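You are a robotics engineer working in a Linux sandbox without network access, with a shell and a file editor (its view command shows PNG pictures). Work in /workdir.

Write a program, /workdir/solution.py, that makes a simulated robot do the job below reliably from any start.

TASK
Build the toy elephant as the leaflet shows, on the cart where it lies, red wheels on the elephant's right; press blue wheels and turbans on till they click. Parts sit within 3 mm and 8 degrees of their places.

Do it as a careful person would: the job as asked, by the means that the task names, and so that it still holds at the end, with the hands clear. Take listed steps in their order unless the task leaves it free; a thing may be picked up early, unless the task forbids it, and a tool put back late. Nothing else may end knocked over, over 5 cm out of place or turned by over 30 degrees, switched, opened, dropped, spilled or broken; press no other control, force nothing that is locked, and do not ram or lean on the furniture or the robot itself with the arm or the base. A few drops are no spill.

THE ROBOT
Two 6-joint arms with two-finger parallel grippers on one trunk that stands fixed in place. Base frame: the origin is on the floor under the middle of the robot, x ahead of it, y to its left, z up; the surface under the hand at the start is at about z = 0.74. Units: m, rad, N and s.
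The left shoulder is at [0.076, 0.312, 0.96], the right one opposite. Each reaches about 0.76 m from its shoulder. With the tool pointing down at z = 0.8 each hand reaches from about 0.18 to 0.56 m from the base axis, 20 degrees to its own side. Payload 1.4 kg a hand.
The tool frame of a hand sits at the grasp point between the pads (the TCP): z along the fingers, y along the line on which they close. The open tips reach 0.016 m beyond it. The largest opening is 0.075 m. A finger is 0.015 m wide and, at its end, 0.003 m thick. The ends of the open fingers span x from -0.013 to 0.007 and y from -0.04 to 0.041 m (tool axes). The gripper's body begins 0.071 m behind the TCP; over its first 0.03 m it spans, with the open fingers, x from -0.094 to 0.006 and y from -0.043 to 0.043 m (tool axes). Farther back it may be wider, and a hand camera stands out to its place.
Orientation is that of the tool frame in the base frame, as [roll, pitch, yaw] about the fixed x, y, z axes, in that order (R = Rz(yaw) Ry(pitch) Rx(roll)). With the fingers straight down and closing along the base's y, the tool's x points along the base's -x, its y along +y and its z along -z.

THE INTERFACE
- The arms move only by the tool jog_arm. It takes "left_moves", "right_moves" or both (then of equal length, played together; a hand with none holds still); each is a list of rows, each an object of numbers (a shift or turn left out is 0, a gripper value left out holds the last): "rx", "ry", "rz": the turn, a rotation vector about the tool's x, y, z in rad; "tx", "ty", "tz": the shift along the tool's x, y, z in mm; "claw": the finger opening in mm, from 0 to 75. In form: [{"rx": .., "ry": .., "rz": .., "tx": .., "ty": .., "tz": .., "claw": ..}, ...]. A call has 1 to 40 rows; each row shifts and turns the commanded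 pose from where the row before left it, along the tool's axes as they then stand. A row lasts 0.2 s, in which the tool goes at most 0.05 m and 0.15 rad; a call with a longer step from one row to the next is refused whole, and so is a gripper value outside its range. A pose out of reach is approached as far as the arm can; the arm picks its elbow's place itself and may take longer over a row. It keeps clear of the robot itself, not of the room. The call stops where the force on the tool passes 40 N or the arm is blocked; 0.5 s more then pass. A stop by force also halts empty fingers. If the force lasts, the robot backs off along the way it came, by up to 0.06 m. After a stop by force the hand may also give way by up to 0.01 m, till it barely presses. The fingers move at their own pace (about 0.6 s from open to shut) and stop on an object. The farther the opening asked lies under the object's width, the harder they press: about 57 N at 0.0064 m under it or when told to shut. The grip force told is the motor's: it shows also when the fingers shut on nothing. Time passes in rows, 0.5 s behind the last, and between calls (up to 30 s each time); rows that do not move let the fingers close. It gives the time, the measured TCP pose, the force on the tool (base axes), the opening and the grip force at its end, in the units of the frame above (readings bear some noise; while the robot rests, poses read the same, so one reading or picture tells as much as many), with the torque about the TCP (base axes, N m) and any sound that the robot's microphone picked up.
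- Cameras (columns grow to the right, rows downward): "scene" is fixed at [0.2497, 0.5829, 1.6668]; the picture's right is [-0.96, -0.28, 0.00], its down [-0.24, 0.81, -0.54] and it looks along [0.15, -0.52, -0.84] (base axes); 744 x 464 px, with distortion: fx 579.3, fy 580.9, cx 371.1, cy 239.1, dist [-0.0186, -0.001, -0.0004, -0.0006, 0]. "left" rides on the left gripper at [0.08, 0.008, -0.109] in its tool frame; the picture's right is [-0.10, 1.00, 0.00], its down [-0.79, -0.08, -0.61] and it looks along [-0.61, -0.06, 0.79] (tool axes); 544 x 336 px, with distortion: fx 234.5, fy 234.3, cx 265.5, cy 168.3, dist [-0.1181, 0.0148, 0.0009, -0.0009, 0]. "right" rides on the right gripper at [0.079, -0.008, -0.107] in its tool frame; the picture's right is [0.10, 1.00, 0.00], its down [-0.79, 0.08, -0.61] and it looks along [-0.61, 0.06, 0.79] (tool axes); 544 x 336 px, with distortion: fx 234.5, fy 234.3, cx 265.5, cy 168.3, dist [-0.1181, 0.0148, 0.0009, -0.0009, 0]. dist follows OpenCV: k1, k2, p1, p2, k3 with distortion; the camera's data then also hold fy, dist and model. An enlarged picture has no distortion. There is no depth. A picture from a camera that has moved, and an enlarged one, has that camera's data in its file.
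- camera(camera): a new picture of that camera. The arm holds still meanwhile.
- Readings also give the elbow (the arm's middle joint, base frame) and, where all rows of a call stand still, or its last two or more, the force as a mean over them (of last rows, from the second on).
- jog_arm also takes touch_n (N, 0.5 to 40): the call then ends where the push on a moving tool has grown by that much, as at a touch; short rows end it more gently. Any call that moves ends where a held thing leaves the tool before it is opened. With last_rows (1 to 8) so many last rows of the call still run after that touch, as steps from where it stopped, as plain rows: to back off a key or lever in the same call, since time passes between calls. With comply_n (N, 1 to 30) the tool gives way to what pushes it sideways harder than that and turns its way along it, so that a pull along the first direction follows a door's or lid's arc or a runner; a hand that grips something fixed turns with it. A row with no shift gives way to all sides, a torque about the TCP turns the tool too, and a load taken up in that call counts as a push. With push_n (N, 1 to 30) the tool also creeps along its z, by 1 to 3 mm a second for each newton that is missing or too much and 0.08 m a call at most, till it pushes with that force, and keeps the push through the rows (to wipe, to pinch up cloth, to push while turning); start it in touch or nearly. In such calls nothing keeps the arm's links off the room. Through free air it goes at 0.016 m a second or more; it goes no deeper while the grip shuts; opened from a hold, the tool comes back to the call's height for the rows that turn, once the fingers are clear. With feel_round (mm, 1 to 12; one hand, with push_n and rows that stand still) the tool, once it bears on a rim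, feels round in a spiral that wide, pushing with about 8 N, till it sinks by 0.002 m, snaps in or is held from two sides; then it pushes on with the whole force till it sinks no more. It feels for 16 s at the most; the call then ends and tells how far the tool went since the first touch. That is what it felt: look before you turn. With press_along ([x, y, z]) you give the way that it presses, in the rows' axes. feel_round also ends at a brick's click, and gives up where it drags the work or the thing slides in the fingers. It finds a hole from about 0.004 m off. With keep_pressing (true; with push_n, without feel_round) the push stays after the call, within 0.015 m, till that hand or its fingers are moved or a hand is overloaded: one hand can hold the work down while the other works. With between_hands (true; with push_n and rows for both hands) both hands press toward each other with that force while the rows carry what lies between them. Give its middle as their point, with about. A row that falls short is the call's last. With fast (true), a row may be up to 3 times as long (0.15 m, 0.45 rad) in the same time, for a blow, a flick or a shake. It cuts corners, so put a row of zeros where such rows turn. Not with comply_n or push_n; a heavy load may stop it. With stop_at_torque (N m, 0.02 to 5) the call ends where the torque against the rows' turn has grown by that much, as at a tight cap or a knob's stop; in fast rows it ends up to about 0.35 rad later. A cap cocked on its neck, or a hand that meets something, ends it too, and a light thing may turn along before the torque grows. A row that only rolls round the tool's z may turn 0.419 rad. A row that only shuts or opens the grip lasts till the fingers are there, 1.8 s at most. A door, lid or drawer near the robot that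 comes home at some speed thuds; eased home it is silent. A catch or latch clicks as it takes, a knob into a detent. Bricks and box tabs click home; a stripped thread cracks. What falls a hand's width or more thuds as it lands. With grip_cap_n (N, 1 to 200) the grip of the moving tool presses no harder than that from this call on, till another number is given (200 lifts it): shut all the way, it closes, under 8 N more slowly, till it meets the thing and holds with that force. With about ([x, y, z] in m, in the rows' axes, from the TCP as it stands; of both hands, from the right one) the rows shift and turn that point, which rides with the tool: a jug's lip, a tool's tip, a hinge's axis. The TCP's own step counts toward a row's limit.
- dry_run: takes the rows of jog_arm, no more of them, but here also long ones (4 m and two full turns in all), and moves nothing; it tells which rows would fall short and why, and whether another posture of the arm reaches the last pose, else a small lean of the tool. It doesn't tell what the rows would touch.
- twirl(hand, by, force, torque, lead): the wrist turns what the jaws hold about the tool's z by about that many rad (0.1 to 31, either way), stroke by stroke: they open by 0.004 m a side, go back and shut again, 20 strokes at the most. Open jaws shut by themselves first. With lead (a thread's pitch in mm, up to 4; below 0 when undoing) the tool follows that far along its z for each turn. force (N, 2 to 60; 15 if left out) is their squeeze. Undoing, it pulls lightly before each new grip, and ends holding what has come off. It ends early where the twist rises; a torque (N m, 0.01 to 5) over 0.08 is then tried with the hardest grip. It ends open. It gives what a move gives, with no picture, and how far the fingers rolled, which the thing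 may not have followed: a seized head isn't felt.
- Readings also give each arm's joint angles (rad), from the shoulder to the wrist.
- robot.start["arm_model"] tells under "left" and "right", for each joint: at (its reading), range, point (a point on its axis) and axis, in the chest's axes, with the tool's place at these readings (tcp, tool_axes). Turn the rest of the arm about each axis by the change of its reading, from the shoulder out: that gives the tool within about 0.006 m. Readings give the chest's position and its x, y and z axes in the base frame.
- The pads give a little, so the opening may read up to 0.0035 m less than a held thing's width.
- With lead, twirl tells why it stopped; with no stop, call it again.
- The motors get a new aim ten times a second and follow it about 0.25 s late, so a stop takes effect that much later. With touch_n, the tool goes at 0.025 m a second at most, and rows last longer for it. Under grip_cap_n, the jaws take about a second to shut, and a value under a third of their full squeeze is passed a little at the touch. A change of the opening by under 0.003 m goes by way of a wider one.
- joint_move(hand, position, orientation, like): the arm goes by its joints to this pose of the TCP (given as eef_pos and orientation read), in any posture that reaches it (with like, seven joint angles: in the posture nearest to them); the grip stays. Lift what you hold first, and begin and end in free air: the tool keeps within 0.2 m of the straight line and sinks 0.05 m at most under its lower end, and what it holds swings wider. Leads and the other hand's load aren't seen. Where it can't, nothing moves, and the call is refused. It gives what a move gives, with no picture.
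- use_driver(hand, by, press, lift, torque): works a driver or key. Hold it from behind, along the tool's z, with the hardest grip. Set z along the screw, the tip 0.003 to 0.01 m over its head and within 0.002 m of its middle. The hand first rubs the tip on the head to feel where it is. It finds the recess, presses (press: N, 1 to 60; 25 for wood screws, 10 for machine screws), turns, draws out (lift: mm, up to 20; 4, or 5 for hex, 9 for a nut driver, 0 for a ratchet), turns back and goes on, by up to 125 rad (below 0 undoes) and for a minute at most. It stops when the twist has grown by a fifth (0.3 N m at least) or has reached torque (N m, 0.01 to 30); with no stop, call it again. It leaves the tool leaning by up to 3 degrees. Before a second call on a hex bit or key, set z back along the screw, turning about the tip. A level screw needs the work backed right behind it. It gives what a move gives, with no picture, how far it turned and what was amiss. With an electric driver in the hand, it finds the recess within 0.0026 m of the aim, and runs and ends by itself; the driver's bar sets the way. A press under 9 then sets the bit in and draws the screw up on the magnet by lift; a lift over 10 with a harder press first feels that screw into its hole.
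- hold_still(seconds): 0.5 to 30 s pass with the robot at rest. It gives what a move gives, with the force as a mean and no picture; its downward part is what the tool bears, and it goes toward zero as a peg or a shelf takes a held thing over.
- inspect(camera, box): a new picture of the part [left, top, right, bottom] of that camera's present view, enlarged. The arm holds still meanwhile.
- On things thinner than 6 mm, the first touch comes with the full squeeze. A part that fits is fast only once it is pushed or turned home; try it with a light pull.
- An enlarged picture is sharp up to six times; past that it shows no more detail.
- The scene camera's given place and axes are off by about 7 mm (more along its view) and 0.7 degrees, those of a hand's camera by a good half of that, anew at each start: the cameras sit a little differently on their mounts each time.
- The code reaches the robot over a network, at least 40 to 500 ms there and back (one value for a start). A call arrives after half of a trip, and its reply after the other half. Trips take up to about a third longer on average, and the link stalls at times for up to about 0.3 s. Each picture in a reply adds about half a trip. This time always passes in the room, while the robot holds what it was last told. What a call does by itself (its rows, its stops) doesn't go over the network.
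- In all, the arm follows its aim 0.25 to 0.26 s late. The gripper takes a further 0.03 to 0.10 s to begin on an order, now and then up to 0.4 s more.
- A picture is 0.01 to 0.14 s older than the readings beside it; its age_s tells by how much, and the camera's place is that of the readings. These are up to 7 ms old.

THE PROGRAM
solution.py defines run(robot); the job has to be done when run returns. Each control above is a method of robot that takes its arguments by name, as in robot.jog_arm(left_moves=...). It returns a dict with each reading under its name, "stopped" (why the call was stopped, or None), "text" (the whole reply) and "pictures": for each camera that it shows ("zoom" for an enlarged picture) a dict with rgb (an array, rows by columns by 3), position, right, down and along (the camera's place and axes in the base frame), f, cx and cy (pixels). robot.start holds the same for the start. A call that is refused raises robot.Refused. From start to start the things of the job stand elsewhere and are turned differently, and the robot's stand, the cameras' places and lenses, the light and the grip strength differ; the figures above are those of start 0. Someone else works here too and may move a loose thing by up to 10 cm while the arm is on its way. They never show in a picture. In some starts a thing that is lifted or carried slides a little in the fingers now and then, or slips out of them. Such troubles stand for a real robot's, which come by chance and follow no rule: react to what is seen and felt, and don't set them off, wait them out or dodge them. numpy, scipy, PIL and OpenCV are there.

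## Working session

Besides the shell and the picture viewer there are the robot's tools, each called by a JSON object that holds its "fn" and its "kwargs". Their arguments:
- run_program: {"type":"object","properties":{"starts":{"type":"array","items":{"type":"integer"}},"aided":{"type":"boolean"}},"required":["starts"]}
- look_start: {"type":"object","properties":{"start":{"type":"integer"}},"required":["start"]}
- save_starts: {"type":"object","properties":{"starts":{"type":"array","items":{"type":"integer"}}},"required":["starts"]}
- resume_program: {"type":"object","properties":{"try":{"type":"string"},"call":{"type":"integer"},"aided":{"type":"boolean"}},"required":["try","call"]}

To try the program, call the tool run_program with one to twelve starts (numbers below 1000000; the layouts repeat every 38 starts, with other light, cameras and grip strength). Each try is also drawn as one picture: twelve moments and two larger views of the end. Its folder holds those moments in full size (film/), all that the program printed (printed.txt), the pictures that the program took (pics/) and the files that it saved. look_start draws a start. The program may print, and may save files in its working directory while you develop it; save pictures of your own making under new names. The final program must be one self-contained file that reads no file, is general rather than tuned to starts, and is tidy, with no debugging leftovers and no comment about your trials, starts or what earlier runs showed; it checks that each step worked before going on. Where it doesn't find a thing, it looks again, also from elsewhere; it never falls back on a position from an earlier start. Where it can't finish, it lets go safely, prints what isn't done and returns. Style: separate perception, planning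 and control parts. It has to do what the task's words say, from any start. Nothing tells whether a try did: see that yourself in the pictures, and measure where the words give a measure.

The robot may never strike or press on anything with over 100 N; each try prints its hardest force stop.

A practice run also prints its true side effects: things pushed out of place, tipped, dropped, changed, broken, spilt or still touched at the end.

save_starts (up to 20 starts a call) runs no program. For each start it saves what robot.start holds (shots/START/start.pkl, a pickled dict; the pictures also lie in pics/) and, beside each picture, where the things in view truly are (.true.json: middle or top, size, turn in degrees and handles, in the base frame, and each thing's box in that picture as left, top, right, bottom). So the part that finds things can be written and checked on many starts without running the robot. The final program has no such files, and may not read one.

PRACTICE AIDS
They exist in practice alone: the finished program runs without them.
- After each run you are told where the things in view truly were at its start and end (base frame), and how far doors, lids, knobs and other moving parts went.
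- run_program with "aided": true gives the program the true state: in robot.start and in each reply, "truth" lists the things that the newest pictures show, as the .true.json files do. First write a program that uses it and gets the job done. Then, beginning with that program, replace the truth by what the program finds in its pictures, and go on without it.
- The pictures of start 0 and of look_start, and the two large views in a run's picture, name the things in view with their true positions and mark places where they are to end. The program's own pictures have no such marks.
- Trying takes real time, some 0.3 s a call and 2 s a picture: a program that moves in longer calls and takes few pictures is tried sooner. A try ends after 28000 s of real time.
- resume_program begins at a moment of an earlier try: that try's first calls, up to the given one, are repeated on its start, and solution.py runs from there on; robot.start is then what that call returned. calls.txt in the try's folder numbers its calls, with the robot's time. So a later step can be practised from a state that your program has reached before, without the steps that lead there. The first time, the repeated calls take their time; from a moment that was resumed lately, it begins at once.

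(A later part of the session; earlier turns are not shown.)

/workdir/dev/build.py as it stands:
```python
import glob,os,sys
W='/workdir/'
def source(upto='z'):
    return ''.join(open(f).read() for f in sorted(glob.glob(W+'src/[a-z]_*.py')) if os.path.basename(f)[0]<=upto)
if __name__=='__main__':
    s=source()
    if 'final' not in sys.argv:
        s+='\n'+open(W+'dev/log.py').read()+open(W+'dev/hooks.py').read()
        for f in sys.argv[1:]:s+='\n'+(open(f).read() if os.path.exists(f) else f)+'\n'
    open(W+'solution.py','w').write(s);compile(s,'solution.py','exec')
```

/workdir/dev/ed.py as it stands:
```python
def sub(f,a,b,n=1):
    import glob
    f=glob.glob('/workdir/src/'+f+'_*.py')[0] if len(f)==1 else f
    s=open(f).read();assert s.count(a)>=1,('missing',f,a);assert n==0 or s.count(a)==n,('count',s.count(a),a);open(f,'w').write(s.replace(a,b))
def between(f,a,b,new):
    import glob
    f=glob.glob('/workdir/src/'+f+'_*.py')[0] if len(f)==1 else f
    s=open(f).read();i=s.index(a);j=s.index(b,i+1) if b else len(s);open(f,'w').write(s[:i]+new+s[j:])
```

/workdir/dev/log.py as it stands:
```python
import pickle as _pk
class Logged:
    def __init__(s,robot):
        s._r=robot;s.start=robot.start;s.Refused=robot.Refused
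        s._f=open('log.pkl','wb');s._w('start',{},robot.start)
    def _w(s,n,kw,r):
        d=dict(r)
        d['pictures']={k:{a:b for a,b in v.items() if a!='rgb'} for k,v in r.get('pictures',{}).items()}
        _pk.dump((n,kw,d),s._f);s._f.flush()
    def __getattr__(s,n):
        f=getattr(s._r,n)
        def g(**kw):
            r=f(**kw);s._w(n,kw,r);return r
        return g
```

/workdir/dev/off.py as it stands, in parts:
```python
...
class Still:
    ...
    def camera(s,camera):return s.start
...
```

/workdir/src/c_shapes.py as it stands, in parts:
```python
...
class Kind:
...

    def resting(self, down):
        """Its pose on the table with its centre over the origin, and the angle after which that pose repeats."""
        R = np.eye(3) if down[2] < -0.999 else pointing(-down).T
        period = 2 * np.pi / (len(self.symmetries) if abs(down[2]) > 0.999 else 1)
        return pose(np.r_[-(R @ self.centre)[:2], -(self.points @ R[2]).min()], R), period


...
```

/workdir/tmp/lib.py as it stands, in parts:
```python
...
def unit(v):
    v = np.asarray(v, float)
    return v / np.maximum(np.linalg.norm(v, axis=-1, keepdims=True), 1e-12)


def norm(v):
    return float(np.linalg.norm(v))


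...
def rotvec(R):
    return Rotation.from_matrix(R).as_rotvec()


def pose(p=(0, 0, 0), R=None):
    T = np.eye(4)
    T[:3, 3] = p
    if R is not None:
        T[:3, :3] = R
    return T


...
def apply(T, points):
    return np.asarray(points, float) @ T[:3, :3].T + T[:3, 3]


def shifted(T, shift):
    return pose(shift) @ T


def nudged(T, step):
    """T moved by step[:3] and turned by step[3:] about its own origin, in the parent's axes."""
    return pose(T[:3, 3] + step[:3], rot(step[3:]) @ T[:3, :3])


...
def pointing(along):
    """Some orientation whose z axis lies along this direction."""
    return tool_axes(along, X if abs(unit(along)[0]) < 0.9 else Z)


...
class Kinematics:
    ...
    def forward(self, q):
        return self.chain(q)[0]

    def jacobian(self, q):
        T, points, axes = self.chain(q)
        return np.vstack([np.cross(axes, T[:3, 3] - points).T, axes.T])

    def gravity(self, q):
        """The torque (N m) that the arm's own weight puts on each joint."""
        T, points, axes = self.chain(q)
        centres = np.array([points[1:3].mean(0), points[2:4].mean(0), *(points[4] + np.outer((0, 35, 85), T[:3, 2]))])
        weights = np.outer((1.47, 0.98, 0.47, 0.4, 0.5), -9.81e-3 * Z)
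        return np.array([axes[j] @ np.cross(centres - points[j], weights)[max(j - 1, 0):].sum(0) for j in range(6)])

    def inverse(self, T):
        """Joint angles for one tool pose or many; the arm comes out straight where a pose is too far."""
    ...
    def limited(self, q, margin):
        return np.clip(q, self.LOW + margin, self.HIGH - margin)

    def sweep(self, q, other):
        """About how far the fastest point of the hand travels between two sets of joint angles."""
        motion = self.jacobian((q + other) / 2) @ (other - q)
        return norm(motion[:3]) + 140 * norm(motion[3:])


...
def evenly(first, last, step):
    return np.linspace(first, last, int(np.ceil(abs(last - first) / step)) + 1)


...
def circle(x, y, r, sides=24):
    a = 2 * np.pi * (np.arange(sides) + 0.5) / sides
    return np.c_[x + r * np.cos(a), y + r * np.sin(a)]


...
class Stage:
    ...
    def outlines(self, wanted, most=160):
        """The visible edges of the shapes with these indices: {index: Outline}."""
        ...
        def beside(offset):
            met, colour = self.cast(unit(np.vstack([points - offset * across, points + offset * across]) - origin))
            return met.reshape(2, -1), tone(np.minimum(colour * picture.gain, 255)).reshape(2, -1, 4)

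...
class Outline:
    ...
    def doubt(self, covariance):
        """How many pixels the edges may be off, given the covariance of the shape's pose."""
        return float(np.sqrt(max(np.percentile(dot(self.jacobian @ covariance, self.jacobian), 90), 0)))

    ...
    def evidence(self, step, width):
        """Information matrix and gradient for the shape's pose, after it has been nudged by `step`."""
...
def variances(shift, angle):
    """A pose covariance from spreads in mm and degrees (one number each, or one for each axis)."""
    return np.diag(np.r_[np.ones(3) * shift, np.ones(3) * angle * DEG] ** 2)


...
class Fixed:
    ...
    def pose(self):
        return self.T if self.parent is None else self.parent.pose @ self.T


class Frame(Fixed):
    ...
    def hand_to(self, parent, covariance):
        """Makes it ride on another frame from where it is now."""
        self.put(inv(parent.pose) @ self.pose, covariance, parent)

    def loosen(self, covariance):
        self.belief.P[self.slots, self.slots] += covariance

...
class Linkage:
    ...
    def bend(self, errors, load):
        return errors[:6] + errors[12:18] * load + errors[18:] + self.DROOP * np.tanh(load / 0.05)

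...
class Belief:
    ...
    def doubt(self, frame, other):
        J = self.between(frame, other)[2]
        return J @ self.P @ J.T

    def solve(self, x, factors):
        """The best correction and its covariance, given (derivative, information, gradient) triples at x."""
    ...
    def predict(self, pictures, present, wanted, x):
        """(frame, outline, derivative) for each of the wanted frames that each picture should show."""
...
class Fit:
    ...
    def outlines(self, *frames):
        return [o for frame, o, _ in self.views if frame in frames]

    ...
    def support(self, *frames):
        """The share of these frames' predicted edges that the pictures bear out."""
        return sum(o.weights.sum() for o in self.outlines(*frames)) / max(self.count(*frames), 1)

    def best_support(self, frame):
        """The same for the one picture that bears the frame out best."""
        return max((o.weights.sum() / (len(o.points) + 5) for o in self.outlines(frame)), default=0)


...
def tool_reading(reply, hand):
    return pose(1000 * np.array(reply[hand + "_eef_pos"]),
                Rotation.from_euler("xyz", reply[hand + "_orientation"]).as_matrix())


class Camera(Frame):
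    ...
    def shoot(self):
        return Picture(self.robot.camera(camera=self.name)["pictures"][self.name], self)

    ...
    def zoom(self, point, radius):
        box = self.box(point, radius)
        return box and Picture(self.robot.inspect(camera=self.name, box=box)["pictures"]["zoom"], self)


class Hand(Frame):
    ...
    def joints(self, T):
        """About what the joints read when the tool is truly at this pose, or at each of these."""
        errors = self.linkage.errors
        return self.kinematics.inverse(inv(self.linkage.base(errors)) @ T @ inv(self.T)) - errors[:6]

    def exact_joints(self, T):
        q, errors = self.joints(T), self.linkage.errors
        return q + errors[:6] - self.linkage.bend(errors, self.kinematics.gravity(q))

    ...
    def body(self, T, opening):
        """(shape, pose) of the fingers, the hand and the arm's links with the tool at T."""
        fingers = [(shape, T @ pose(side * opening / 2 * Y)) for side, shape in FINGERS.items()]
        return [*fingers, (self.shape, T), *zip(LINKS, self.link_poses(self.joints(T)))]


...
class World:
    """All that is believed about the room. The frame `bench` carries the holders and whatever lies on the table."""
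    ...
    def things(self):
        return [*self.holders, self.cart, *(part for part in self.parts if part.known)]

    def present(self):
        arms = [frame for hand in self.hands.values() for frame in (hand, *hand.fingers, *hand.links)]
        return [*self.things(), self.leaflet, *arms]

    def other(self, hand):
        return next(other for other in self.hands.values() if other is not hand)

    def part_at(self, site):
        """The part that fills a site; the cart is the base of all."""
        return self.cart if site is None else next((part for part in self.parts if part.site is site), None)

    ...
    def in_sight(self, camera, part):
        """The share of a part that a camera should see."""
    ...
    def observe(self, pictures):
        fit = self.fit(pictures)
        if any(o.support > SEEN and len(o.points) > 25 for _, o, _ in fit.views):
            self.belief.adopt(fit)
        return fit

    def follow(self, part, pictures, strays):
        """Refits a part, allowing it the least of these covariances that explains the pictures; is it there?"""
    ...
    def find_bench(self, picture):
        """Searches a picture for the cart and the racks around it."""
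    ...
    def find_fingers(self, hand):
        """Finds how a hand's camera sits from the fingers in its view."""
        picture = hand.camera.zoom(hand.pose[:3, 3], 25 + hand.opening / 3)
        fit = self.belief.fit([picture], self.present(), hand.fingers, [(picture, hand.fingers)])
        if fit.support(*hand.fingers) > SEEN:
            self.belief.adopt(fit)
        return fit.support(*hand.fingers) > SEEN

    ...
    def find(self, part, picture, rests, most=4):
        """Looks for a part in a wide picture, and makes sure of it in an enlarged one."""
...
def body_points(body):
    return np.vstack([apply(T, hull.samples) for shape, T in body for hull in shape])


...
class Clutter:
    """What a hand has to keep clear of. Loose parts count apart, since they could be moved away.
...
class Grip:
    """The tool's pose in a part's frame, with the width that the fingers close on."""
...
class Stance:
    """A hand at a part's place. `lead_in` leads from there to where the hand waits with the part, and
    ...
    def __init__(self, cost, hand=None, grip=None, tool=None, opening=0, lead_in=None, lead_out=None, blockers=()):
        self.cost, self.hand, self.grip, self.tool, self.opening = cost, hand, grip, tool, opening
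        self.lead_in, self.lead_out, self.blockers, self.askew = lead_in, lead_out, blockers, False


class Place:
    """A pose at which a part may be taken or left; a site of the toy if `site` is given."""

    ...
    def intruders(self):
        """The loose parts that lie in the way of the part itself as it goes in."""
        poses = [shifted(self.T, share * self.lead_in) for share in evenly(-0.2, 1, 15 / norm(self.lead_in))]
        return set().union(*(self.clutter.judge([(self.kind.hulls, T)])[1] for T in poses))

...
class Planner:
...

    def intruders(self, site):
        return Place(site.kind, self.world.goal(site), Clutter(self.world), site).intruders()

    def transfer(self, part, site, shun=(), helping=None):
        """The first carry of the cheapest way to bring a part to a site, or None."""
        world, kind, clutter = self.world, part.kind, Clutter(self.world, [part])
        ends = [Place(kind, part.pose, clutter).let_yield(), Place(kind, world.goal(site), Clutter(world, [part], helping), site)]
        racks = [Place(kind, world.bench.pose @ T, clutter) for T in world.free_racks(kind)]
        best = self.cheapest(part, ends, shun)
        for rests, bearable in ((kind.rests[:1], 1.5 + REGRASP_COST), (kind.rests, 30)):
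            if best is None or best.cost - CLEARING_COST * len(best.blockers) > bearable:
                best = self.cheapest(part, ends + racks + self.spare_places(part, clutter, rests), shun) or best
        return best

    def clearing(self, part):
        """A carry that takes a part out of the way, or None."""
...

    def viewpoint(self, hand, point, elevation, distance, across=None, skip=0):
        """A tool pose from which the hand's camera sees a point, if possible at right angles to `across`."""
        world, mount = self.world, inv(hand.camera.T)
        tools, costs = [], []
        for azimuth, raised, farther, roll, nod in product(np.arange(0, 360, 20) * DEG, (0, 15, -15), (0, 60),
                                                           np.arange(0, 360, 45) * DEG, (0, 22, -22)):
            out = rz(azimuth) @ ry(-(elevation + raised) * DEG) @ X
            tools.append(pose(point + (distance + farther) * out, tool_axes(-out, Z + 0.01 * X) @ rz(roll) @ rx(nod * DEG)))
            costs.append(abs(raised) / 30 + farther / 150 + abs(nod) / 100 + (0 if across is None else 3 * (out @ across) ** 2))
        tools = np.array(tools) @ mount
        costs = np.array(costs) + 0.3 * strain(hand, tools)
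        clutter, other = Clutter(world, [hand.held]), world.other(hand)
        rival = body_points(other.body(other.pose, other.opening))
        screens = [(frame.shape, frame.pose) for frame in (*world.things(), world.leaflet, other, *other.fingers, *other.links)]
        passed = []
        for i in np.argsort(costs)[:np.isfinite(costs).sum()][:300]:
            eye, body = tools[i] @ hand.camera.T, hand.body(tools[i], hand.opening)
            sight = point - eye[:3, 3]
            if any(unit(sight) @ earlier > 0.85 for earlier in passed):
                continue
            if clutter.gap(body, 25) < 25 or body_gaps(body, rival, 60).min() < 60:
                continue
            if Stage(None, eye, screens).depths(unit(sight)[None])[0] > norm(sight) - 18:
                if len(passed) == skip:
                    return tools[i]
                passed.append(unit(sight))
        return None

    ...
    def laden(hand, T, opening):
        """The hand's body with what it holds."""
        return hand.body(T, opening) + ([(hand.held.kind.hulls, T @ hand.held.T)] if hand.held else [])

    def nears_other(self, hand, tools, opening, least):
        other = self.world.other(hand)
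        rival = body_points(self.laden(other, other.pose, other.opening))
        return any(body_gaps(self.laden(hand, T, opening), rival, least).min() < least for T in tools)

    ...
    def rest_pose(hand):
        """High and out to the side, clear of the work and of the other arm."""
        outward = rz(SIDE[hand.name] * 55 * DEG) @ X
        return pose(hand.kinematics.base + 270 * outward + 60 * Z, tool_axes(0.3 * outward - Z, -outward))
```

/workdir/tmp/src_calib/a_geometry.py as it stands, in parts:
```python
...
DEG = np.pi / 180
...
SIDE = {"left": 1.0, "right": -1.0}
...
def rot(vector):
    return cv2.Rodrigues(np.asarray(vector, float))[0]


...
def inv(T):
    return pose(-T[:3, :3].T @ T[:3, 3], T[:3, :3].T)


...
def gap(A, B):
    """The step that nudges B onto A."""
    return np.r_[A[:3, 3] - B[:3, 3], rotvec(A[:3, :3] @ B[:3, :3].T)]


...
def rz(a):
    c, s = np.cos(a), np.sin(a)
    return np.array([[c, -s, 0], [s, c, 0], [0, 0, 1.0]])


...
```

View /workdir/tmp/v.png

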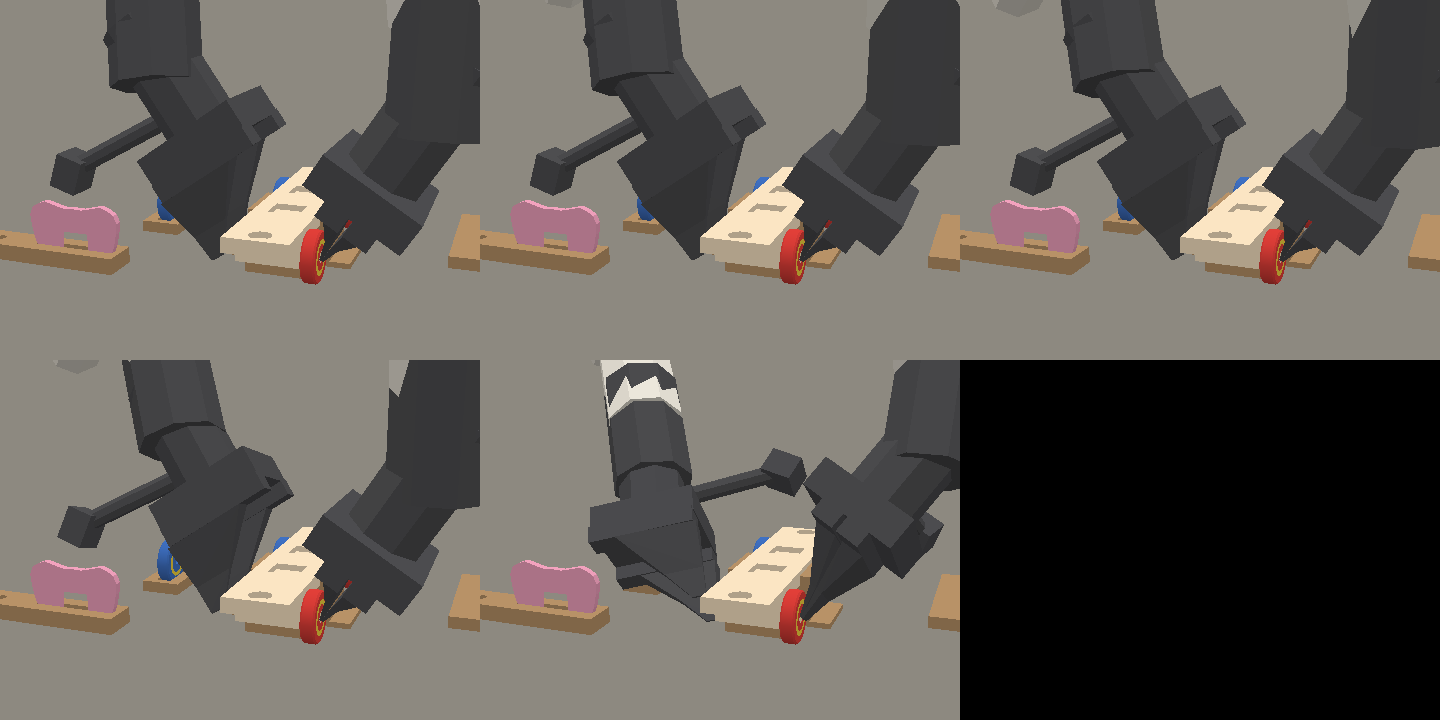

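```bash
cd /workdir && cat > src/h_control.py <<'E'


# ======================================================================
# Control: the soft arms, moved by the belief
# ======================================================================

class Setback(Exception):
    """A step went wrong, and may be tried again."""


class Arm:
    """Turns joint targets into rows. Rows only shift the motors' aim, so that aim is tracked here.

    The aim leads the joints by their sag, by their friction, and by what they give under a wanted force.
    """

    STIFFNESS = np.array([80, 80, 80, 10, 10, 10]) * 1e3
    FRICTION = np.array([0.14, 0.3, 0.22, 0.25, 0.28, 0.24]) * DEG
    REVERSAL, MOST_SAG = 0.25 * DEG, 3 * DEG

    def __init__(self, hand, reply):
        self.hand, self.kinematics, self.sense = hand, hand.kinematics, np.zeros(6)
        self.read(reply)
        self.restart()

    def read(self, reply):
        self.q = self.kinematics.inverse(tool_reading(reply, self.hand.name))
        self.hand.read(self.q, self.sense, 1000 * reply[self.hand.name + "_gripper_width"])

    def restart(self):
        self.aim, self.expected = self.kinematics.forward(self.q), self.q
        self.sag, self.give = np.zeros(6), np.zeros(6)

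    def learn(self, gain, blocked=None):
        """Puts the miss of the last move down to sag, except along a direction that may be blocked."""
        miss = gain * (self.q - self.expected)
        if blocked is not None:
            J = self.kinematics.jacobian(self.q)
            miss = miss - np.linalg.solve(J, np.r_[blocked * (blocked @ J[:3] @ miss), 0, 0, 0])
        sag = np.clip(self.sag - miss, -self.MOST_SAG, self.MOST_SAG)
        self.expected, self.sag = self.expected + self.sag - sag, sag

    def rows(self, targets, force=(0, 0, 0)):
        """Rows through these joint targets, while the tool's push changes evenly to `force`."""
        gives = np.linspace(self.give, force @ self.kinematics.jacobian(targets[-1])[:3] / self.STIFFNESS, len(targets) + 1)
        rows = []
        for q, self.give in zip(targets, gives[1:]):
            self.sense = np.clip(self.sense + (q - self.expected) / self.REVERSAL, -1, 1)
            self.expected = q
            aim = self.kinematics.forward(self.kinematics.limited(q + self.sag + self.FRICTION * self.sense + self.give, 0))
            start, step = self.aim, gap(aim, self.aim)
            count = int(max(norm(step[:3]) / 45, norm(step[3:]) / 0.14)) + 1
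            for share in np.arange(1, count + 1) / count:
                local = inv(self.aim) @ nudged(start, share * step)
                shift, spin = local[:3, 3].round(1), rotvec(local[:3, :3])
                self.aim = self.aim @ pose(shift, rot(spin))
                rows.append(dict(zip(("tx", "ty", "tz", "rx", "ry", "rz"), map(float, (*shift, *spin)))))
        return rows


class Drive:
    """Moves the hands to true poses, and listens for clicks."""

    def __init__(self, robot, world):
        self.robot, self.clicks = robot, 0
        self.arms = {hand: Arm(hand, robot.start) for hand in world.hands.values()}

    def play(self, moves, **options):
        """Plays {hand: rows} together."""
        length = max(map(len, moves.values()))
        for first in range(0, length, 40):
            rows = {hand.name + "_moves": (rows + [{}] * (length - len(rows)))[first:first + 40]
                    for hand, rows in moves.items()}
            reply = self.robot.jog_arm(**rows, **options)
            self.clicks += "click" in reply["text"]
            for arm in self.arms.values():
                arm.read(reply)
            if reply["stopped"] or "out of reach" in reply["text"]:
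                for hand in moves:
                    self.arms[hand].restart()
                raise Setback(reply["stopped"] or "the arm fell short")

    def move(self, hand, targets, force=(0, 0, 0)):
        self.play({hand: self.arms[hand].rows(targets, force)})

    def run(self, hand, path):
        """Runs along joint angles through free air, slowly at both ends."""
        arm = self.arms[hand]
        corners = np.array([arm.expected, *path])
        marks = np.cumsum([0] + [arm.kinematics.sweep(a, b) + 1e-6 for a, b in zip(corners, corners[1:])])
        stops = [0]
        while stops[-1] < marks[-1]:
            stops.append(stops[-1] + min(6 + 0.5 * stops[-1], 4 + 0.3 * (marks[-1] - stops[-1]), 30 if hand.held else 45))
        self.move(hand, np.column_stack([np.interp(stops[1:], marks, angles) for angles in corners.T]))
        arm.learn(0.9)

    def slide(self, hand, start, end, pace=5):
        """Moves along a straight line, by `pace` in each row."""
        step = gap(end, start)
        shares = evenly(0, 1, pace / (norm(step[:3]) + 60 * norm(step[3:]) + 1e-6))[1:]
        self.move(hand, [hand.exact_joints(nudged(start, share * step)) for share in shares])

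    def settle(self, hand, T, tolerance, point=(0, 0, 7), loose=(0, 0, 0)):
        """Goes to a pose in free air till a point of the tool is within tolerance, or thrice that along `loose`."""
        for _ in range(7):
            miss = apply(T, point) - apply(hand.pose, point)
            if norm(miss - np.multiply(loose, miss @ loose) * 2 / 3) < tolerance and norm(gap(T, hand.pose)[3:]) < DEG:
                return
            self.slide(hand, hand.pose, T)
            self.arms[hand].learn(0.7)
        if norm(gap(T, hand.pose)[:3]) > 3:
            raise Setback("the hand doesn't get to its pose")

    def push(self, pushes, rows=3):
        """Holds each hand at a pose while it pushes with a force: {hand: (pose, force)}."""
        self.play({hand: self.arms[hand].rows([hand.exact_joints(T)] * rows, force) for hand, (T, force) in pushes.items()})

    def relax(self, *hands):
        """Lets the hands rest where they are, pushing on nothing."""
        rows = 2 + int(max(np.abs(self.arms[hand].give).max() for hand in hands) / 0.03)
        for hand in hands:
            self.arms[hand].expected, self.arms[hand].sense = hand.exact_joints(hand.pose), np.zeros(6)
        self.push({hand: (hand.pose, (0, 0, 0)) for hand in hands}, rows)

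    def grip(self, hand, opening, force=200):
        self.play({hand: [{"claw": float(np.clip(opening, 0, 75))}, {}]}, grip_cap_n=force)
E
cat > src/i_lookout.py <<'E'


# ======================================================================
# Control: getting about, and looking
# ======================================================================

class Mover:
    """Takes a hand along planned paths, and the other one out of its way."""

    def __init__(self, world, planner, drive):
        self.world, self.planner, self.drive = world, planner, drive

    def go(self, hand, T, opening=None):
        opening = hand.opening if opening is None else opening
        for width in (opening, hand.opening):
            path = self.planner.path(hand, T, width)
            if path:
                self.open(hand, width)
                self.drive.run(hand, path)
                self.open(hand, opening)
                return True
        return False

    def open(self, hand, opening):
        if abs(opening - hand.opening) > 1:
            self.drive.grip(hand, opening)

    def park(self, hand):
        rest = self.planner.rest_pose(hand)
        return norm(gap(rest, hand.pose)[:3]) < 20 or self.go(hand, rest)

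    def make_room(self, hand, tools):
        if self.planner.nears_other(hand, tools, 75, 50):
            self.park(self.world.other(hand))

    def travel(self, hand, T, opening=None):
        if not self.go(hand, T, opening) and not (self.park(self.world.other(hand)) and self.go(hand, T, opening)):
            raise Setback("no clear path")


class Lookout:
    """Chooses and takes the pictures."""

    def __init__(self, world, planner, mover):
        self.world, self.planner, self.mover = world, planner, mover

    def close_ups(self, part, point=None, radius=None):
        """Enlarged pictures of a part from the cameras that see it, the best view first."""
        world = self.world
        point, radius = part.centre if point is None else point, radius or part.kind.radius + 18
        cameras = [world.scene, *(hand.camera for hand in world.hands.values())]
        shares = {camera: world.in_sight(camera, part) for camera in cameras}
        cameras.sort(key=lambda camera: -shares[camera] / np.sqrt(norm(camera.pose[:3, 3] - point)))
        return [picture for camera in cameras if shares[camera] > 0.2 and (picture := camera.zoom(point, radius))]

    def view(self, hand, point, elevation, distance, **wishes):
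        """Takes a hand to where its camera sees a point; did it get there?"""
        T = self.planner.viewpoint(hand, point, elevation, distance, **wishes)
        return T is not None and self.mover.go(hand, T)

    def survey(self):
        """Finds the cart, the errors of the cameras and arms, and the parts."""
        world = self.world
        found = world.find_bench(world.scene.first)
        for hand in world.hands.values():
            self.mover.drive.run(hand, [hand.joints(self.planner.rest_pose(hand))])
        if not found and not world.find_bench(world.scene.shoot()):
            raise Setback("the cart isn't to be seen")
        world.observe([world.scene.shoot(), world.scene.zoom(world.cart.centre, 110)])
        self.spot(world.scene.shoot(), usual=True)
        for hand in world.hands.values():
            for aside, distance in ((60, 400), (180, 330)):
                if self.view(hand, world.cart.centre + SIDE[hand.name] * aside * Y, 65, distance):
                    picture = hand.camera.shoot()
                    world.observe([picture])
                    self.spot(picture, usual=True)
            world.find_fingers(hand)
            self.mover.park(hand)
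        self.search()

    def spot(self, picture, usual):
        """Looks in one picture for all the missing parts; are they all found now?"""
        absent = set()
        for part in self.world.parts:
            if not part.known and part.kind not in absent:
                if not self.world.find(part, picture, part.kind.rests[:1 if usual else None]):
                    absent.add(part.kind)
        return not absent

    def search(self):
        """Looks for the missing parts from one place after another."""
        world = self.world
        if all(part.known for part in world.parts) or self.spot(world.scene.shoot(), usual=False):
            return
        for hand in world.hands.values():
            self.mover.park(hand)
        if self.spot(world.scene.shoot(), usual=False):
            return
        for hand in world.hands.values():
            for x, y in product((-110, 130), (60, 260)):
                if self.view(hand, apply(world.bench.pose, (x, SIDE[hand.name] * y, 20)), 70, 330):
                    picture = hand.camera.shoot()
                    world.observe([picture])
                    if self.spot(picture, usual=False):
                        return
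            self.mover.park(hand)

    def refresh(self):
        """Makes sure that the loose parts still lie where they did, and finds those that don't."""
        world = self.world
        fit = world.fit([world.scene.shoot()])
        for part in filter(world.lies_loose, world.things()):
            if fit.best_support(part) < SEEN and world.in_sight(world.scene, part) > 0.7:
                part.known = world.follow(part, self.close_ups(part), (ON_TABLE, 25 * ON_TABLE))
        self.search()
E
cat > src/j_fitter.py <<'E'


# ======================================================================
# Control: taking, fitting and pressing one part
# ======================================================================

IN_GRIP = variances((0.6, 0.25, 0.6), (0.8, 1.5, 0.8))
SLIPPED = variances((4, 0.3, 4), (1, 10, 1))
SQUEEZE = 7


class Fitter:
    def __init__(self, world, planner, drive, mover, lookout):
        self.world, self.planner, self.drive, self.mover, self.lookout = world, planner, drive, mover, lookout

    def take(self, part, stance):
        """Grips a part and lifts it."""
        world, drive, hand, planned = self.world, self.drive, stance.hand, part.pose

        def tool():
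            return part.kind.nearest(part.pose, planned) @ inv(planned) @ stance.tool

        self.mover.make_room(hand, [stance.tool, shifted(stance.tool, stance.lead_out)])
        self.mover.travel(hand, shifted(stance.tool, stance.lead_out), stance.opening)
        for wide in ([hand.camera.shoot()], []):
            part.known = world.follow(part, self.lookout.close_ups(part) + wide, (0.2 * ON_TABLE, 25 * ON_TABLE))
            if not part.known or norm(gap(tool(), stance.tool) * [1, 1, 1, 40, 40, 40]) > 4:
                raise Setback(f"the {part.kind.name} isn't where it was")
            if wide:
                drive.settle(hand, shifted(tool(), stance.lead_out), 1.2, loose=unit(stance.lead_out))
                drive.settle(hand, shifted(tool(), 0.55 * stance.lead_out), 1.2, loose=unit(stance.lead_out))
            drive.settle(hand, tool(), 0.9)
        drive.grip(hand, stance.grip.width - SQUEEZE, 6 if stance.askew else 200)
        part.hand_to(hand, IN_GRIP)
        part.T = inv(stance.grip.T) if stance.askew else self.centred(part, stance.grip)
        hand.held = part
        drive.slide(hand, hand.pose, shifted(hand.pose, stance.lead_in), 3)
        drive.arms[hand].learn(0.7)
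        if stance.askew:
            drive.grip(hand, stance.grip.width - SQUEEZE)
        self.check_held(hand, stance.grip)

    @staticmethod
    def centred(part, grip):
        """A part's pose in the hand once the fingers have pushed it to their middle."""
        due = part.kind.nearest(inv(grip.T), part.T)
        return shifted(part.T, (apply(due, part.kind.centre) - apply(part.T, part.kind.centre)) * Y)

    def check_held(self, hand, grip, point=None, radius=None):
        part = hand.held
        if not -4.5 < hand.opening - grip.width < 2:
            raise Setback(f"the fingers don't hold the {part.kind.name} as they should")
        if not self.world.follow(part, self.lookout.close_ups(part, point, radius), (0.3 * IN_GRIP, SLIPPED)):
            raise Setback(f"the {part.kind.name} isn't seen in the hand")

    def bring(self, transfer):
        """Carries the held part to its place's lead-in; the stance there, for the grip as it really is."""
        hand = transfer.take.hand
        stance = self.planner.amend(transfer)
        if stance is None:
            raise Setback(f"the {transfer.part.kind.name} sits badly in the hand")
        self.mover.make_room(hand, stance.tools())
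        self.mover.travel(hand, shifted(stance.tool, stance.lead_in))
        self.check_held(hand, stance.grip)
        return stance

    def let_go(self, stance, base, covariance):
        hand = stance.hand
        self.drive.relax(hand)
        hand.held.hand_to(base, covariance)
        hand.held = None
        self.drive.grip(hand, stance.opening)
        self.withdraw(hand, stance.lead_out)

    def withdraw(self, hand, lead):
        self.drive.slide(hand, hand.pose, shifted(hand.pose, lead), 4)
        self.drive.arms[hand].learn(0.7)

    def set_down(self, stance, place):
        """Sets the held part on the table, or in its rack."""
        world, drive, hand, part = self.world, self.drive, stance.hand, stance.hand.held
        T = part.kind.nearest(place.T, stance.tool @ part.T)
        tool = T @ inv(part.T)
        drive.settle(hand, shifted(tool, 14 * Z), 1.0, loose=Z)
        drive.slide(hand, shifted(tool, 14 * Z), shifted(tool, -1.5 * Z), 2)
        self.let_go(stance, world.bench, ON_TABLE)
        part.put(inv(world.bench.pose) @ T, ON_TABLE, world.bench)
        part.known = world.follow(part, self.lookout.close_ups(part), (ON_TABLE, 25 * ON_TABLE))

    def insert(self, stance, site, backing=None):
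        """Fits the held part to its site and lets go of it."""
        hand, part = stance.hand, stance.hand.held
        insertion = Insertion(self.world, self.drive, stance, site)
        if backing is None:
            mouth = insertion.mouth()
            self.lookout.view(self.world.other(hand), mouth, 25, 220, beside=stance,
                              across=unit((stance.tool @ hand.camera.T)[:3, 3] - mouth))
        for attempt in range(5):
            self.line_up(insertion)
            if insertion.feed(attempt):
                break
            insertion.back_off()
        else:
            raise Setback(f"the {site.name} doesn't go in")
        if site.clicks:
            insertion.press(backing)
        elif not site.short:
            insertion.lean(3)
        self.let_go(stance, self.world.part_at(site.base), variances(*site.play))
        part.site = site

    def line_up(self, insertion):
        """Brings the part just in front of its site, by what the cameras show."""
        site, hand = insertion.site, insertion.hand
        insertion.settle(site.depth + 9, 1.5)
        for _ in range(4):
            insertion.settle(site.depth + 4, 0.8)
            before = insertion.miss()
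            self.world.part_at(site.base).loosen(SLIGHTLY)
            self.check_held(hand, insertion.stance.grip, (insertion.mouth() + hand.held.centre) / 2, site.kind.radius + 25)
            if norm(insertion.miss() - before) < 1:
                break
        insertion.settle(site.depth + 2.5, 0.5)

    def back(self, stance, axle, short):
        """Pushes an axle home with the shut fingertips, and leaves them on its wheel."""
        drive, hand, way = self.drive, stance.hand, -unit(stance.lead_in)
        self.mover.make_room(hand, stance.tools())
        self.mover.travel(hand, shifted(stance.tool, stance.lead_in), 0)
        self.world.follow(axle, self.lookout.close_ups(axle) + [hand.camera.shoot()], (SLIGHTLY,))
        tool = shifted(stance.tool, self.world.goal(axle.site)[:3, 3] - (stance.tool @ inv(stance.grip.T))[:3, 3])
        start = shifted(tool, -(short + 5) * way)
        drive.settle(hand, start, 0.8, loose=way)
        drive.slide(hand, start, shifted(tool, 1.5 * way), 2)
        drive.arms[hand].learn(0.5, way)
        drive.push({hand: (tool, 2 * way)})
        axle.put(AXLE.nearest(axle.site.T, axle.T), variances(*axle.site.play), self.world.cart)


class Insertion:
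    """The last stretch of a held part's way into its site. Distances count back from where it is home."""

    def __init__(self, world, drive, stance, site):
        self.world, self.drive, self.stance, self.site = world, drive, stance, site
        self.hand, self.part, self.arm = stance.hand, stance.hand.held, drive.arms[stance.hand]
        self.way, self.clicks = world.goal(site)[:3, :3] @ site.way, drive.clicks

    def mouth(self):
        return apply(self.world.goal(self.site), self.site.lead - self.site.depth * self.site.way)

    def tool(self, distance):
        goal = self.site.kind.nearest(self.world.goal(self.site), self.stance.tool @ self.part.T)
        return goal @ pose(-distance * self.site.way) @ inv(self.part.T)

    def miss(self):
        return apply(self.part.pose, self.site.lead) - apply(self.world.goal(self.site), self.site.lead)

    def distance(self):
        return -self.miss() @ self.way

    def settle(self, distance, tolerance):
        self.drive.settle(self.hand, self.tool(distance), tolerance, apply(self.part.T, self.site.lead), self.way)

    def feed(self, attempt):
        """Feeds the part in, and stirs it where it sticks; has it got as far as it goes without force?"""
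        site, aimed = self.site, self.site.depth + 2.5
        enough = site.short + (3.5 if site.clicks or site.short else 1.5)
        while self.distance() > enough:
            ahead = max(aimed - (5.5 if aimed > site.depth - 5 else 12), site.short - 0.5)
            self.drive.slide(self.hand, self.tool(aimed), self.tool(ahead), 2)
            aimed, reached = ahead, self.distance()
            if reached > max(enough, aimed + 2):
                self.stir(attempt)
                aimed = self.distance()
                if aimed > max(enough, reached - 1):
                    return False
            elif aimed > site.short + 3:
                self.arm.learn(0.3, self.way)
        return True

    def stir(self, attempt):
        """Leans lightly on the part while leading it round a small spiral."""
        tool, axes = self.tool(self.distance() - 1), pointing(self.way)
        angles = np.arange(1, 25) * np.pi / 4
        radii = (2.5 + 0.7 * attempt) * np.sin(angles / 6)
        targets = [self.hand.exact_joints(shifted(tool, r * axes @ rz(a) @ X)) for a, r in zip(angles, radii)]
        force = (1.5 + 0.5 * attempt) * self.way
        self.drive.play({self.hand: self.arm.rows(targets[:1], force) + self.arm.rows(targets[1:], force)})

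    def back_off(self):
        self.drive.slide(self.hand, self.tool(self.distance()), self.tool(self.site.depth + 9), 3)
        self.arm.learn(0.7)

    def lean(self, force, backing=None):
        pushes = {self.hand: (self.tool(self.distance()), force * self.way)}
        if backing:
            pushes[backing.hand] = (backing.tool, -(force + 2) * self.way)
        self.drive.push(pushes)

    def press(self, backing):
        """Presses harder and harder, against the other hand if that backs the work, till it clicks."""
        if backing:
            backing.tool = backing.hand.pose
        for force in np.arange(3, 34, 3):
            self.lean(force, backing)
            if self.drive.clicks > self.clicks:
                break
        self.drive.relax(self.hand, *([backing.hand] if backing else []))
        if self.drive.clicks == self.clicks:
            raise Setback(f"the {self.site.name} doesn't click")
E
cat > src/k_builder.py <<'E'


# ======================================================================
# The job
# ======================================================================

class Builder:
    """Takes the leaflet's steps in order, and makes sure of each before the next."""

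    def __init__(self, robot):
        self.world = World(robot)
        self.planner, self.drive = Planner(self.world), Drive(robot, self.world)
        self.mover = Mover(self.world, self.planner, self.drive)
        self.lookout = Lookout(self.world, self.planner, self.mover)
        self.fitter = Fitter(self.world, self.planner, self.drive, self.mover, self.lookout)

    def build(self):
        self.lookout.survey()
        for site in SITES:
            setbacks = 0
            while not self.world.part_at(site):
                try:
                    self.advance(site)
                except Setback as setback:
                    print(f"{site.name}: {setback}")
                    setbacks += 1
                    if setbacks > 3 or any(hand.held for hand in self.world.hands.values()):
                        raise

    def advance(self, site):
        """Makes the next carry that a site calls for."""
        self.lookout.refresh()
        backing = self.planner.backing(site.base or site) if site.kind in (AXLE, WHEEL) else None
        transfer = self.planner.next_carry(site, backing)
        if transfer is None:
            raise Setback("no way to do it was found")
        part, fitter = transfer.part, self.fitter
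        fitter.take(part, transfer.take)
        stance = fitter.bring(transfer)
        if transfer.place.site is None:
            fitter.set_down(stance, transfer.place)
            return
        if site.kind is WHEEL:
            fitter.back(backing, self.world.part_at(site.base), 0)
        fitter.insert(stance, site, backing if site.kind is WHEEL else None)
        if site.kind is AXLE:
            fitter.back(backing, part, site.short)
        if backing:
            fitter.withdraw(backing.hand, backing.lead_out)
        self.confirm(part)

    def confirm(self, part):
        site = part.site
        seen = self.world.follow(part, self.lookout.close_ups(part), (SLIGHTLY, variances(3, 5)))
        miss = gap(part.pose, part.kind.nearest(self.world.goal(site), part.pose))
        print("confirm", site.name, seen, miss[:3].round(1), (miss[3:] / DEG).round(1))
        if not seen or norm(miss[:3]) > 2.2 or norm(miss[3:]) > 6 * DEG:
            raise Setback("it doesn't sit in its place")


def run(robot):
    Builder(robot).build()
E
cd dev; cat > /tmp/e1.py <<'E'
from ed import *
sub('c','''    def resting(self, down):''','''    def nearest(self, T, other):
        """Of the poses that look the same as T, the one nearest to another."""
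        R = T[:3, :3].T @ other[:3, :3]
        angle, period = np.arctan2(R[1, 0] - R[0, 1], R[0, 0] + R[1, 1]), 2 * np.pi / len(self.symmetries)
        return T @ pose(R=rz(angle if self.round else period * np.round(angle / period)))

    def resting(self, down):''')
sub('g','''        self.lead_in, self.lead_out, self.blockers, self.askew = lead_in, lead_out, blockers, False
''','''        self.lead_in, self.lead_out, self.blockers, self.askew = lead_in, lead_out, blockers, False

    def tools(self):
        return [self.tool, shifted(self.tool, self.lead_in), shifted(self.tool, self.lead_out)]
''')
between('g','    def intruders(self, site):','    def transfer','''    def next_carry(self, site, backing, shun=()):
        """The next carry toward filling a site: of a part that belongs there, or of one that lies in the way."""
        world = self.world
        spare = [part for part in world.parts if part.kind is site.kind and part.known and part.site is None]
        blockers = [*Place(site.kind, world.goal(site), Clutter(world, spare), site).intruders(),
                    *(backing.blockers if backing else ())]
        options = [] if blockers else [self.transfer(part, site, shun, backing if site.clicks else None) for part in spare]
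        for _ in range(4):
            options += [self.clearing(part) for part in blockers]
            best = min(filter(None, options), key=lambda transfer: transfer.cost, default=None)
            if best is None or not best.blockers:
                return best
            options, blockers = [], best.blockers
        return None

    def amend(self, transfer):
        """The stance at a carry's end for the part as it sits in the hand, or None."""
        part, planned, place = transfer.part, transfer.leave, transfer.place
        hand, grip = planned.hand, Grip(inv(part.T), planned.grip.width)
        tool = part.kind.nearest(place.T, planned.tool @ part.T) @ grip.T
        if norm(gap(tool, planned.tool) * [1, 1, 1, 30, 30, 30]) < 2.5:
            return Stance(planned.cost, hand, grip, tool, planned.opening, planned.lead_in, planned.lead_out)
        stance = place.stance(hand, grip)
        return stance if stance.hand and not stance.blockers else None

''')
sub('g','def viewpoint(self, hand, point, elevation, distance, across=None, skip=0):\n        """A tool pose from which the hand\'s camera sees a point, if possible at right angles to `across`."""',
'def viewpoint(self, hand, point, elevation, distance, across=None, beside=None, skip=0):\n        """A tool pose from which the hand\'s camera sees a point, if possible at right angles to `across`.\n\n        It keeps clear of the other hand\'s stance `beside`, and passes over the `skip` best directions.\n        """')
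sub('g','''        rival = body_points(other.body(other.pose, other.opening))
''','''        rival = np.vstack([body_points(self.laden(other, T, other.opening))
                           for T in (other.pose, *(beside.tools() if beside else ()))])
''')
sub('f','''        q, errors = self.joints(T), self.linkage.errors
        return q + errors[:6] - self.linkage.bend(errors, self.kinematics.gravity(q))''','''        q, linkage = self.joints(T), self.linkage
        return q + linkage.errors[:6] - linkage.bend(linkage.errors, self.kinematics.gravity(q)) - linkage.slack''')
E
PYTHONPATH=. python /tmp/e1.py
cat > hooks.py <<'E'

import time as _time, traceback as _tb, functools as _ft
np.set_printoptions(precision=1, suppress=True, linewidth=200)
class _G: depth=0; calls=0; t=0; truth=[]; n=0; b=None; t0=_time.time(); pics=True; last=None
def _say(*a): print(f'[{_G.calls} {_time.time()-_G.t0:.0f}s]'+' '*_G.depth,*a,flush=True)
def _name(a):
    if isinstance(a,Part): return a.kind.name
    if isinstance(a,(Hand,Site,Camera)): return a.name
    if isinstance(a,Stance): return f'<{a.hand.name} c{a.cost:.1f} z{a.tool[:3,2].round(2).tolist()} x{a.tool[:3,0]} at{a.tool[:3,3]} o{a.opening:.0f}{" askew"*int(a.askew)}>'
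    if isinstance(a,Transfer): return f'<{a.part.kind.name} {a.cost:.1f} to {a.place.site.name if a.place.site else a.place.T[:3,3]}>'
    if isinstance(a,(bool,np.bool_,int,float,type(None))): return f'{a:.1f}' if isinstance(a,float) else str(a)
    return '.'
def _trace(cls,name,after=None,before=True):
    f=getattr(cls,name)
    def g(self,*a,**k):
        if before:_say(name,*map(_name,a))
        _G.depth+=1
        try:r=f(self,*a,**k)
        finally:_G.depth-=1
        if after:
            s=after(self,r,*a)
            if s is not None:_say(f' {name} ->',s)
        return r
    setattr(cls,name,g)
_TN={'axle':'axle','wheel':'blue wheel','elephant':'wooden elephant'}
def _err(p):
    c=[np.array(t['centre'])*1e3 for t in _G.truth if 'centre' in t and t['name'].endswith(_TN.get(p.kind.name,p.kind.name))]
    return min((p.centre-x for x in c),key=norm) if c else ''
def _sheet(tag,w,pictures):
    if not _G.pics or not pictures:return
    views=w.belief.predict(pictures,w.present(),w.things()+[f for h in w.hands.values() for f in (h,*h.fingers)],np.zeros(len(w.belief.P)));ims=[]
    for pic in pictures:
        im=np.clip(pic.rgb,0,255).astype(np.uint8).copy()
        for f,o,J in views:
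            if o.picture is pic:
                o.search(3);o.evidence(np.zeros(6),0)
                for u,k in zip(o.pixels,o.weights):cv2.circle(im,tuple(int(v) for v in np.round(u*16)),14,(0,255,0) if k>.5 else (255,0,255),-1,cv2.LINE_AA,4)
        ims.append(cv2.resize(im,(im.shape[1]*380//im.shape[0],380),interpolation=cv2.INTER_AREA))
    _G.n+=1;cv2.imwrite(f'v{_G.calls:04d}_{tag}.jpg',np.hstack(ims)[...,::-1],[1,88])
_fit=World.fit
def _fit2(self,*a,**k):
    _G.last=_fit(self,*a,**k);_G.fits.append(_G.last);del _G.fits[:-3];return _G.last
_G.fits=[];World.fit=_fit2
def _followed(w,r,p,pics,strays):
    _sheet(p.kind.name,w,pics)
    d=np.sqrt(np.abs(np.diag(w.belief.doubt(p,w.bench))))
    return f"{p.kind.name} {r} "+' / '.join(' '.join(f'{o.picture.mount.name[0]}{o.support:.2f}x{len(o.points)}' for o in f.outlines(p)) for f in _G.fits[-len(strays):])+f' err{_err(p)} sd{d[:3].round(2).tolist()}'+(f' inhand{p.T[:3,3]}{p.T[:3,2].round(3).tolist()} w{p.parent.opening:.1f}' if isinstance(p.parent,Hand) else '')
def _observed(w,r,pics):
    _sheet('obs',w,pics);return f'{pics[0].mount.name} {r.support(*w.things()):.2f}x{r.count(*w.things())} cart{_err(w.cart)}'
def _state(i,r,*a):
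    m=i.miss();return f'{_name(r)} {[_name(x) for x in a]} d={i.distance():.1f} lat{m-i.way*(m@i.way)} F{np.array(_G.reply[i.hand.name+"_contact_force"])}'
_trace(World,'follow',_followed,False);_trace(World,'observe',_observed,False)
_trace(World,'find',lambda w,r,p,pic,*a:f'{p.kind.name} {r} {pic.mount.name} {_err(p) if r else ""} {p.centre if r else ""} up{p.pose[2,2]:.2f}',False)
_trace(World,'find_fingers',lambda w,r,h:f'{r} {h.camera.T[:3,3]}',False)
_trace(Planner,'next_carry',lambda s,r,*a:_name(r))
_trace(Planner,'path',lambda s,r,*a:None if r else 'NO PATH',False)
_trace(Lookout,'view',lambda s,r,h,p,*a:f'{h.name} {r} {h.camera.pose[:3,3]-p}',False)
for _n in ('take','bring','set_down','insert','back'):_trace(Fitter,_n)
for _n in ('settle','feed','stir','lean'):_trace(Insertion,_n,_state,False)
class _Spy(Logged):
    def _w(s,n,kw,r):
        Logged._w(s,n,kw,r);_G.calls+=n!='start'
        if r.get('truth') and (n in('camera','inspect')):_G.truth=r['truth']+[t for t in _G.truth if t['name'] not in {u['name'] for u in r['truth']}]
        if 't' in r:_G.reply=r
        for l in r['text'].split('\n'):
            if not l.startswith(('left_','right_','t:','chest','truth','taken','left joints','right joints')) and 'of its own' not in l:_say('!!',l[:300])
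_run=run
def run(robot):
    try:_run(_Spy(robot))
    except Exception:_say(_tb.format_exc()[-900:])
    _say('END robot time',_G.reply['t'],'cpu',round(_time.process_time()))
E
cd ..; python dev/build.py 'del SITES[4:]'; python -c "import solution"
```

```text
(no output)
```

{"fn": "run_program", "kwargs": {"starts": [1], "aided": true}}

```text
start 1: the program ran to its end; ended at 287 s after 227 calls; force stops 0; side effects: toy wheel is still touched; picture: runs/013_start1/film.png
truly, at the start (base frame, m): red wheel with axle middle [0.368, 0.33, 0.768], turned -69.0 degrees; red wheel with axle middle [0.448, 0.33, 0.768], turned -69.0 degrees; wooden elephant middle [0.589, 0.4, 0.791], turned -37.0 degrees; elephant ears middle [0.583, -0.057, 0.77], turned -90.0 degrees; red saddle middle [0.318, 0.423, 0.76], turned 153.0 degrees; yellow seat middle [0.293, 0.333, 0.751], turned 140.0 degrees; toy parasol middle [0.616, -0.18, 0.776], turned 106.0 degrees; blue rider middle [0.364, 0.012, 0.764], turned -29.0 degrees; green guard middle [0.282, -0.195, 0.762], turned -131.0 degrees; blue rider middle [0.678, 0.088, 0.764], turned -47.0 degrees; green guard middle [0.505, -0.142, 0.762], turned -95.0 degrees; blue wheel middle [0.368, -0.02, 0.768], turned 180.0 degrees; blue wheel middle [0.448, -0.02, 0.768], turned 180.0 degrees; orange turban middle [0.472, -0.092, 0.748], turned 94.0 degrees; orange turban middle [0.459, -0.175, 0.748], turned -64.0 degrees; gilt spire middle [0.323, -0.43, 0.76], turned -90.0 degrees
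truly, at the end (base frame, m): red wheel with axle middle [0.562, 0.147, 0.768], turned -5.0 degrees; red wheel with axle middle [0.402, 0.129, 0.767], turned -3.0 degrees; wooden elephant middle [0.589, 0.4, 0.791], turned -37.0 degrees; elephant ears middle [0.583, -0.057, 0.77], turned -90.0 degrees; red saddle middle [0.318, 0.423, 0.76], turned 153.0 degrees; yellow seat middle [0.293, 0.333, 0.751], turned 140.0 degrees; toy parasol middle [0.616, -0.18, 0.776], turned 106.0 degrees; blue rider middle [0.364, 0.012, 0.764], turned -29.0 degrees; green guard middle [0.282, -0.195, 0.762], turned -131.0 degrees; blue rider middle [0.678, 0.088, 0.764], turned -47.0 degrees; green guard middle [0.505, -0.142, 0.762], turned -95.0 degrees; blue wheel middle [0.403, 0.066, 0.769], turned -15.0 degrees; blue wheel middle [0.448, -0.02, 0.768], turned 180.0 degrees; orange turban middle [0.472, -0.092, 0.748], turned 94.0 degrees; pine toy cart middle [0.482, 0.129, 0.776], turned 180.0 degrees; jar middle [0.413, 0.605, 0.756], turned -90.0 degrees
s0.37x160 / r0.38x160 s0.38x160 err[-1.3  0.3 -0.1] sd[0.11, 0.12, 0.07]
front blue wheel: the wheel isn't where it was
[197 320s]  follow -> saddle False s0.40x132 / s0.38x132 err[-3.3  0.1 -0.1] sd[0.21, 0.2, 0.1]
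[199 321s]  follow -> rider True s0.76x96 l0.60x44 / s0.75x96 l0.60x44 err[-1.2  1.4 -0.4] sd[0.18, 0.16, 0.11]
[200 323s]  follow -> rider True s0.63x90 / s0.63x89 err[-1.4  0.   0.1] sd[0.19, 0.19, 0.15]
[201 324s]  follow -> guard True s0.74x93 / s0.73x93 err[-1.  -0.6  0.4] sd[0.17, 0.19, 0.13]
[203 327s]  find -> wheel False scene   up-0.00
[204 329s]  find -> saddle True scene [-3.4  0.1 -0.1] [314.6 423.1 759.9] up1.00
[208 344s]  find -> wheel True scene [ 0.1 -0.7 -4. ] [448.1 -20.7 764. ] up0.00
[208 344s] next_carry front blue wheel <left c0.5 z[0.0, -0.53, -0.85] x[-1. -0.  0.] at[399.6 184.5 780.4] o0>
[208 352s]  next_carry -> <wheel 2.1 to front blue wheel>
[208 352s] take wheel <right c0.5 z[-0.0, 0.64, -0.77] x[ 0.  -0.8 -0.6] at[366.7 -29.5 773.3] o65>
[212 363s]   follow -> wheel True r0.62x160 s0.44x160 r0.64x160 / r0.61x160 s0.44x160 r0.64x160 err[-1.3 -0.1 -0.1] sd[0.11, 0.12, 0.08]
[220 370s]   follow -> wheel True r0.43x160 s0.34x160 / r0.43x160 s0.35x160 err[-1.5 -0.2 -0.1] sd[0.13, 0.13, 0.08]
[224 378s]   follow -> wheel True r0.33x160 s0.52x160 / r0.34x160 s0.52x160 err[-1.5 -0.3  0. ] sd[0.13, 0.13, 0.18] inhand[-3.1 -0.1 10. ][0.765, 0.001, -0.644] w46.2
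[224 378s] bring <wheel 2.1 to front blue wheel>
[227 386s]   follow -> wheel False r0.25x160 s0.21x71 / r0.16x160 s0.46x29 err[-2.2  0.5  0. ] sd[0.64, 0.57, 0.54] inhand[-3.1 -0.1 10. ][0.765, 0.001, -0.644] w46.2
front blue wheel: the wheel isn't seen in the hand
[227 386s] Traceback (most recent call last):
  File "solution.py", line 2441, in run
    try:_run(_Spy(robot))
        ~~~~^^^^^^^^^^^^^
  File "solution.py", line 2357, in run
    Builder(robot).build()
    ~~~~~~~~~~~~~~~~~~~~^^
  File "solution.py", line 2318, in build
    self.advance(site)
    ~~~~~~~~~~~~^^^^^^
  File "solution.py", line 2334, in advance
    stance = fitter.bring(transfer)
  File "solution.py", line 2390, in g
    try:r=f(self,*a,**k)
          ~^^^^^^^^^^^^^
  File "solution.py", line 2149, in bring
    self.check_held(hand, stance.grip)
    ~~~~~~~~~~~~~~~^^^^^^^^^^^^^^^^^^^
  File "solution.py", line 2139, in check_held
    raise Setback(f"the {part.kind.name} isn't seen in the hand")
<run_path>.Setback: the wheel isn't seen in the hand

[227 386s] END robot time 287.2 cpu 46
```

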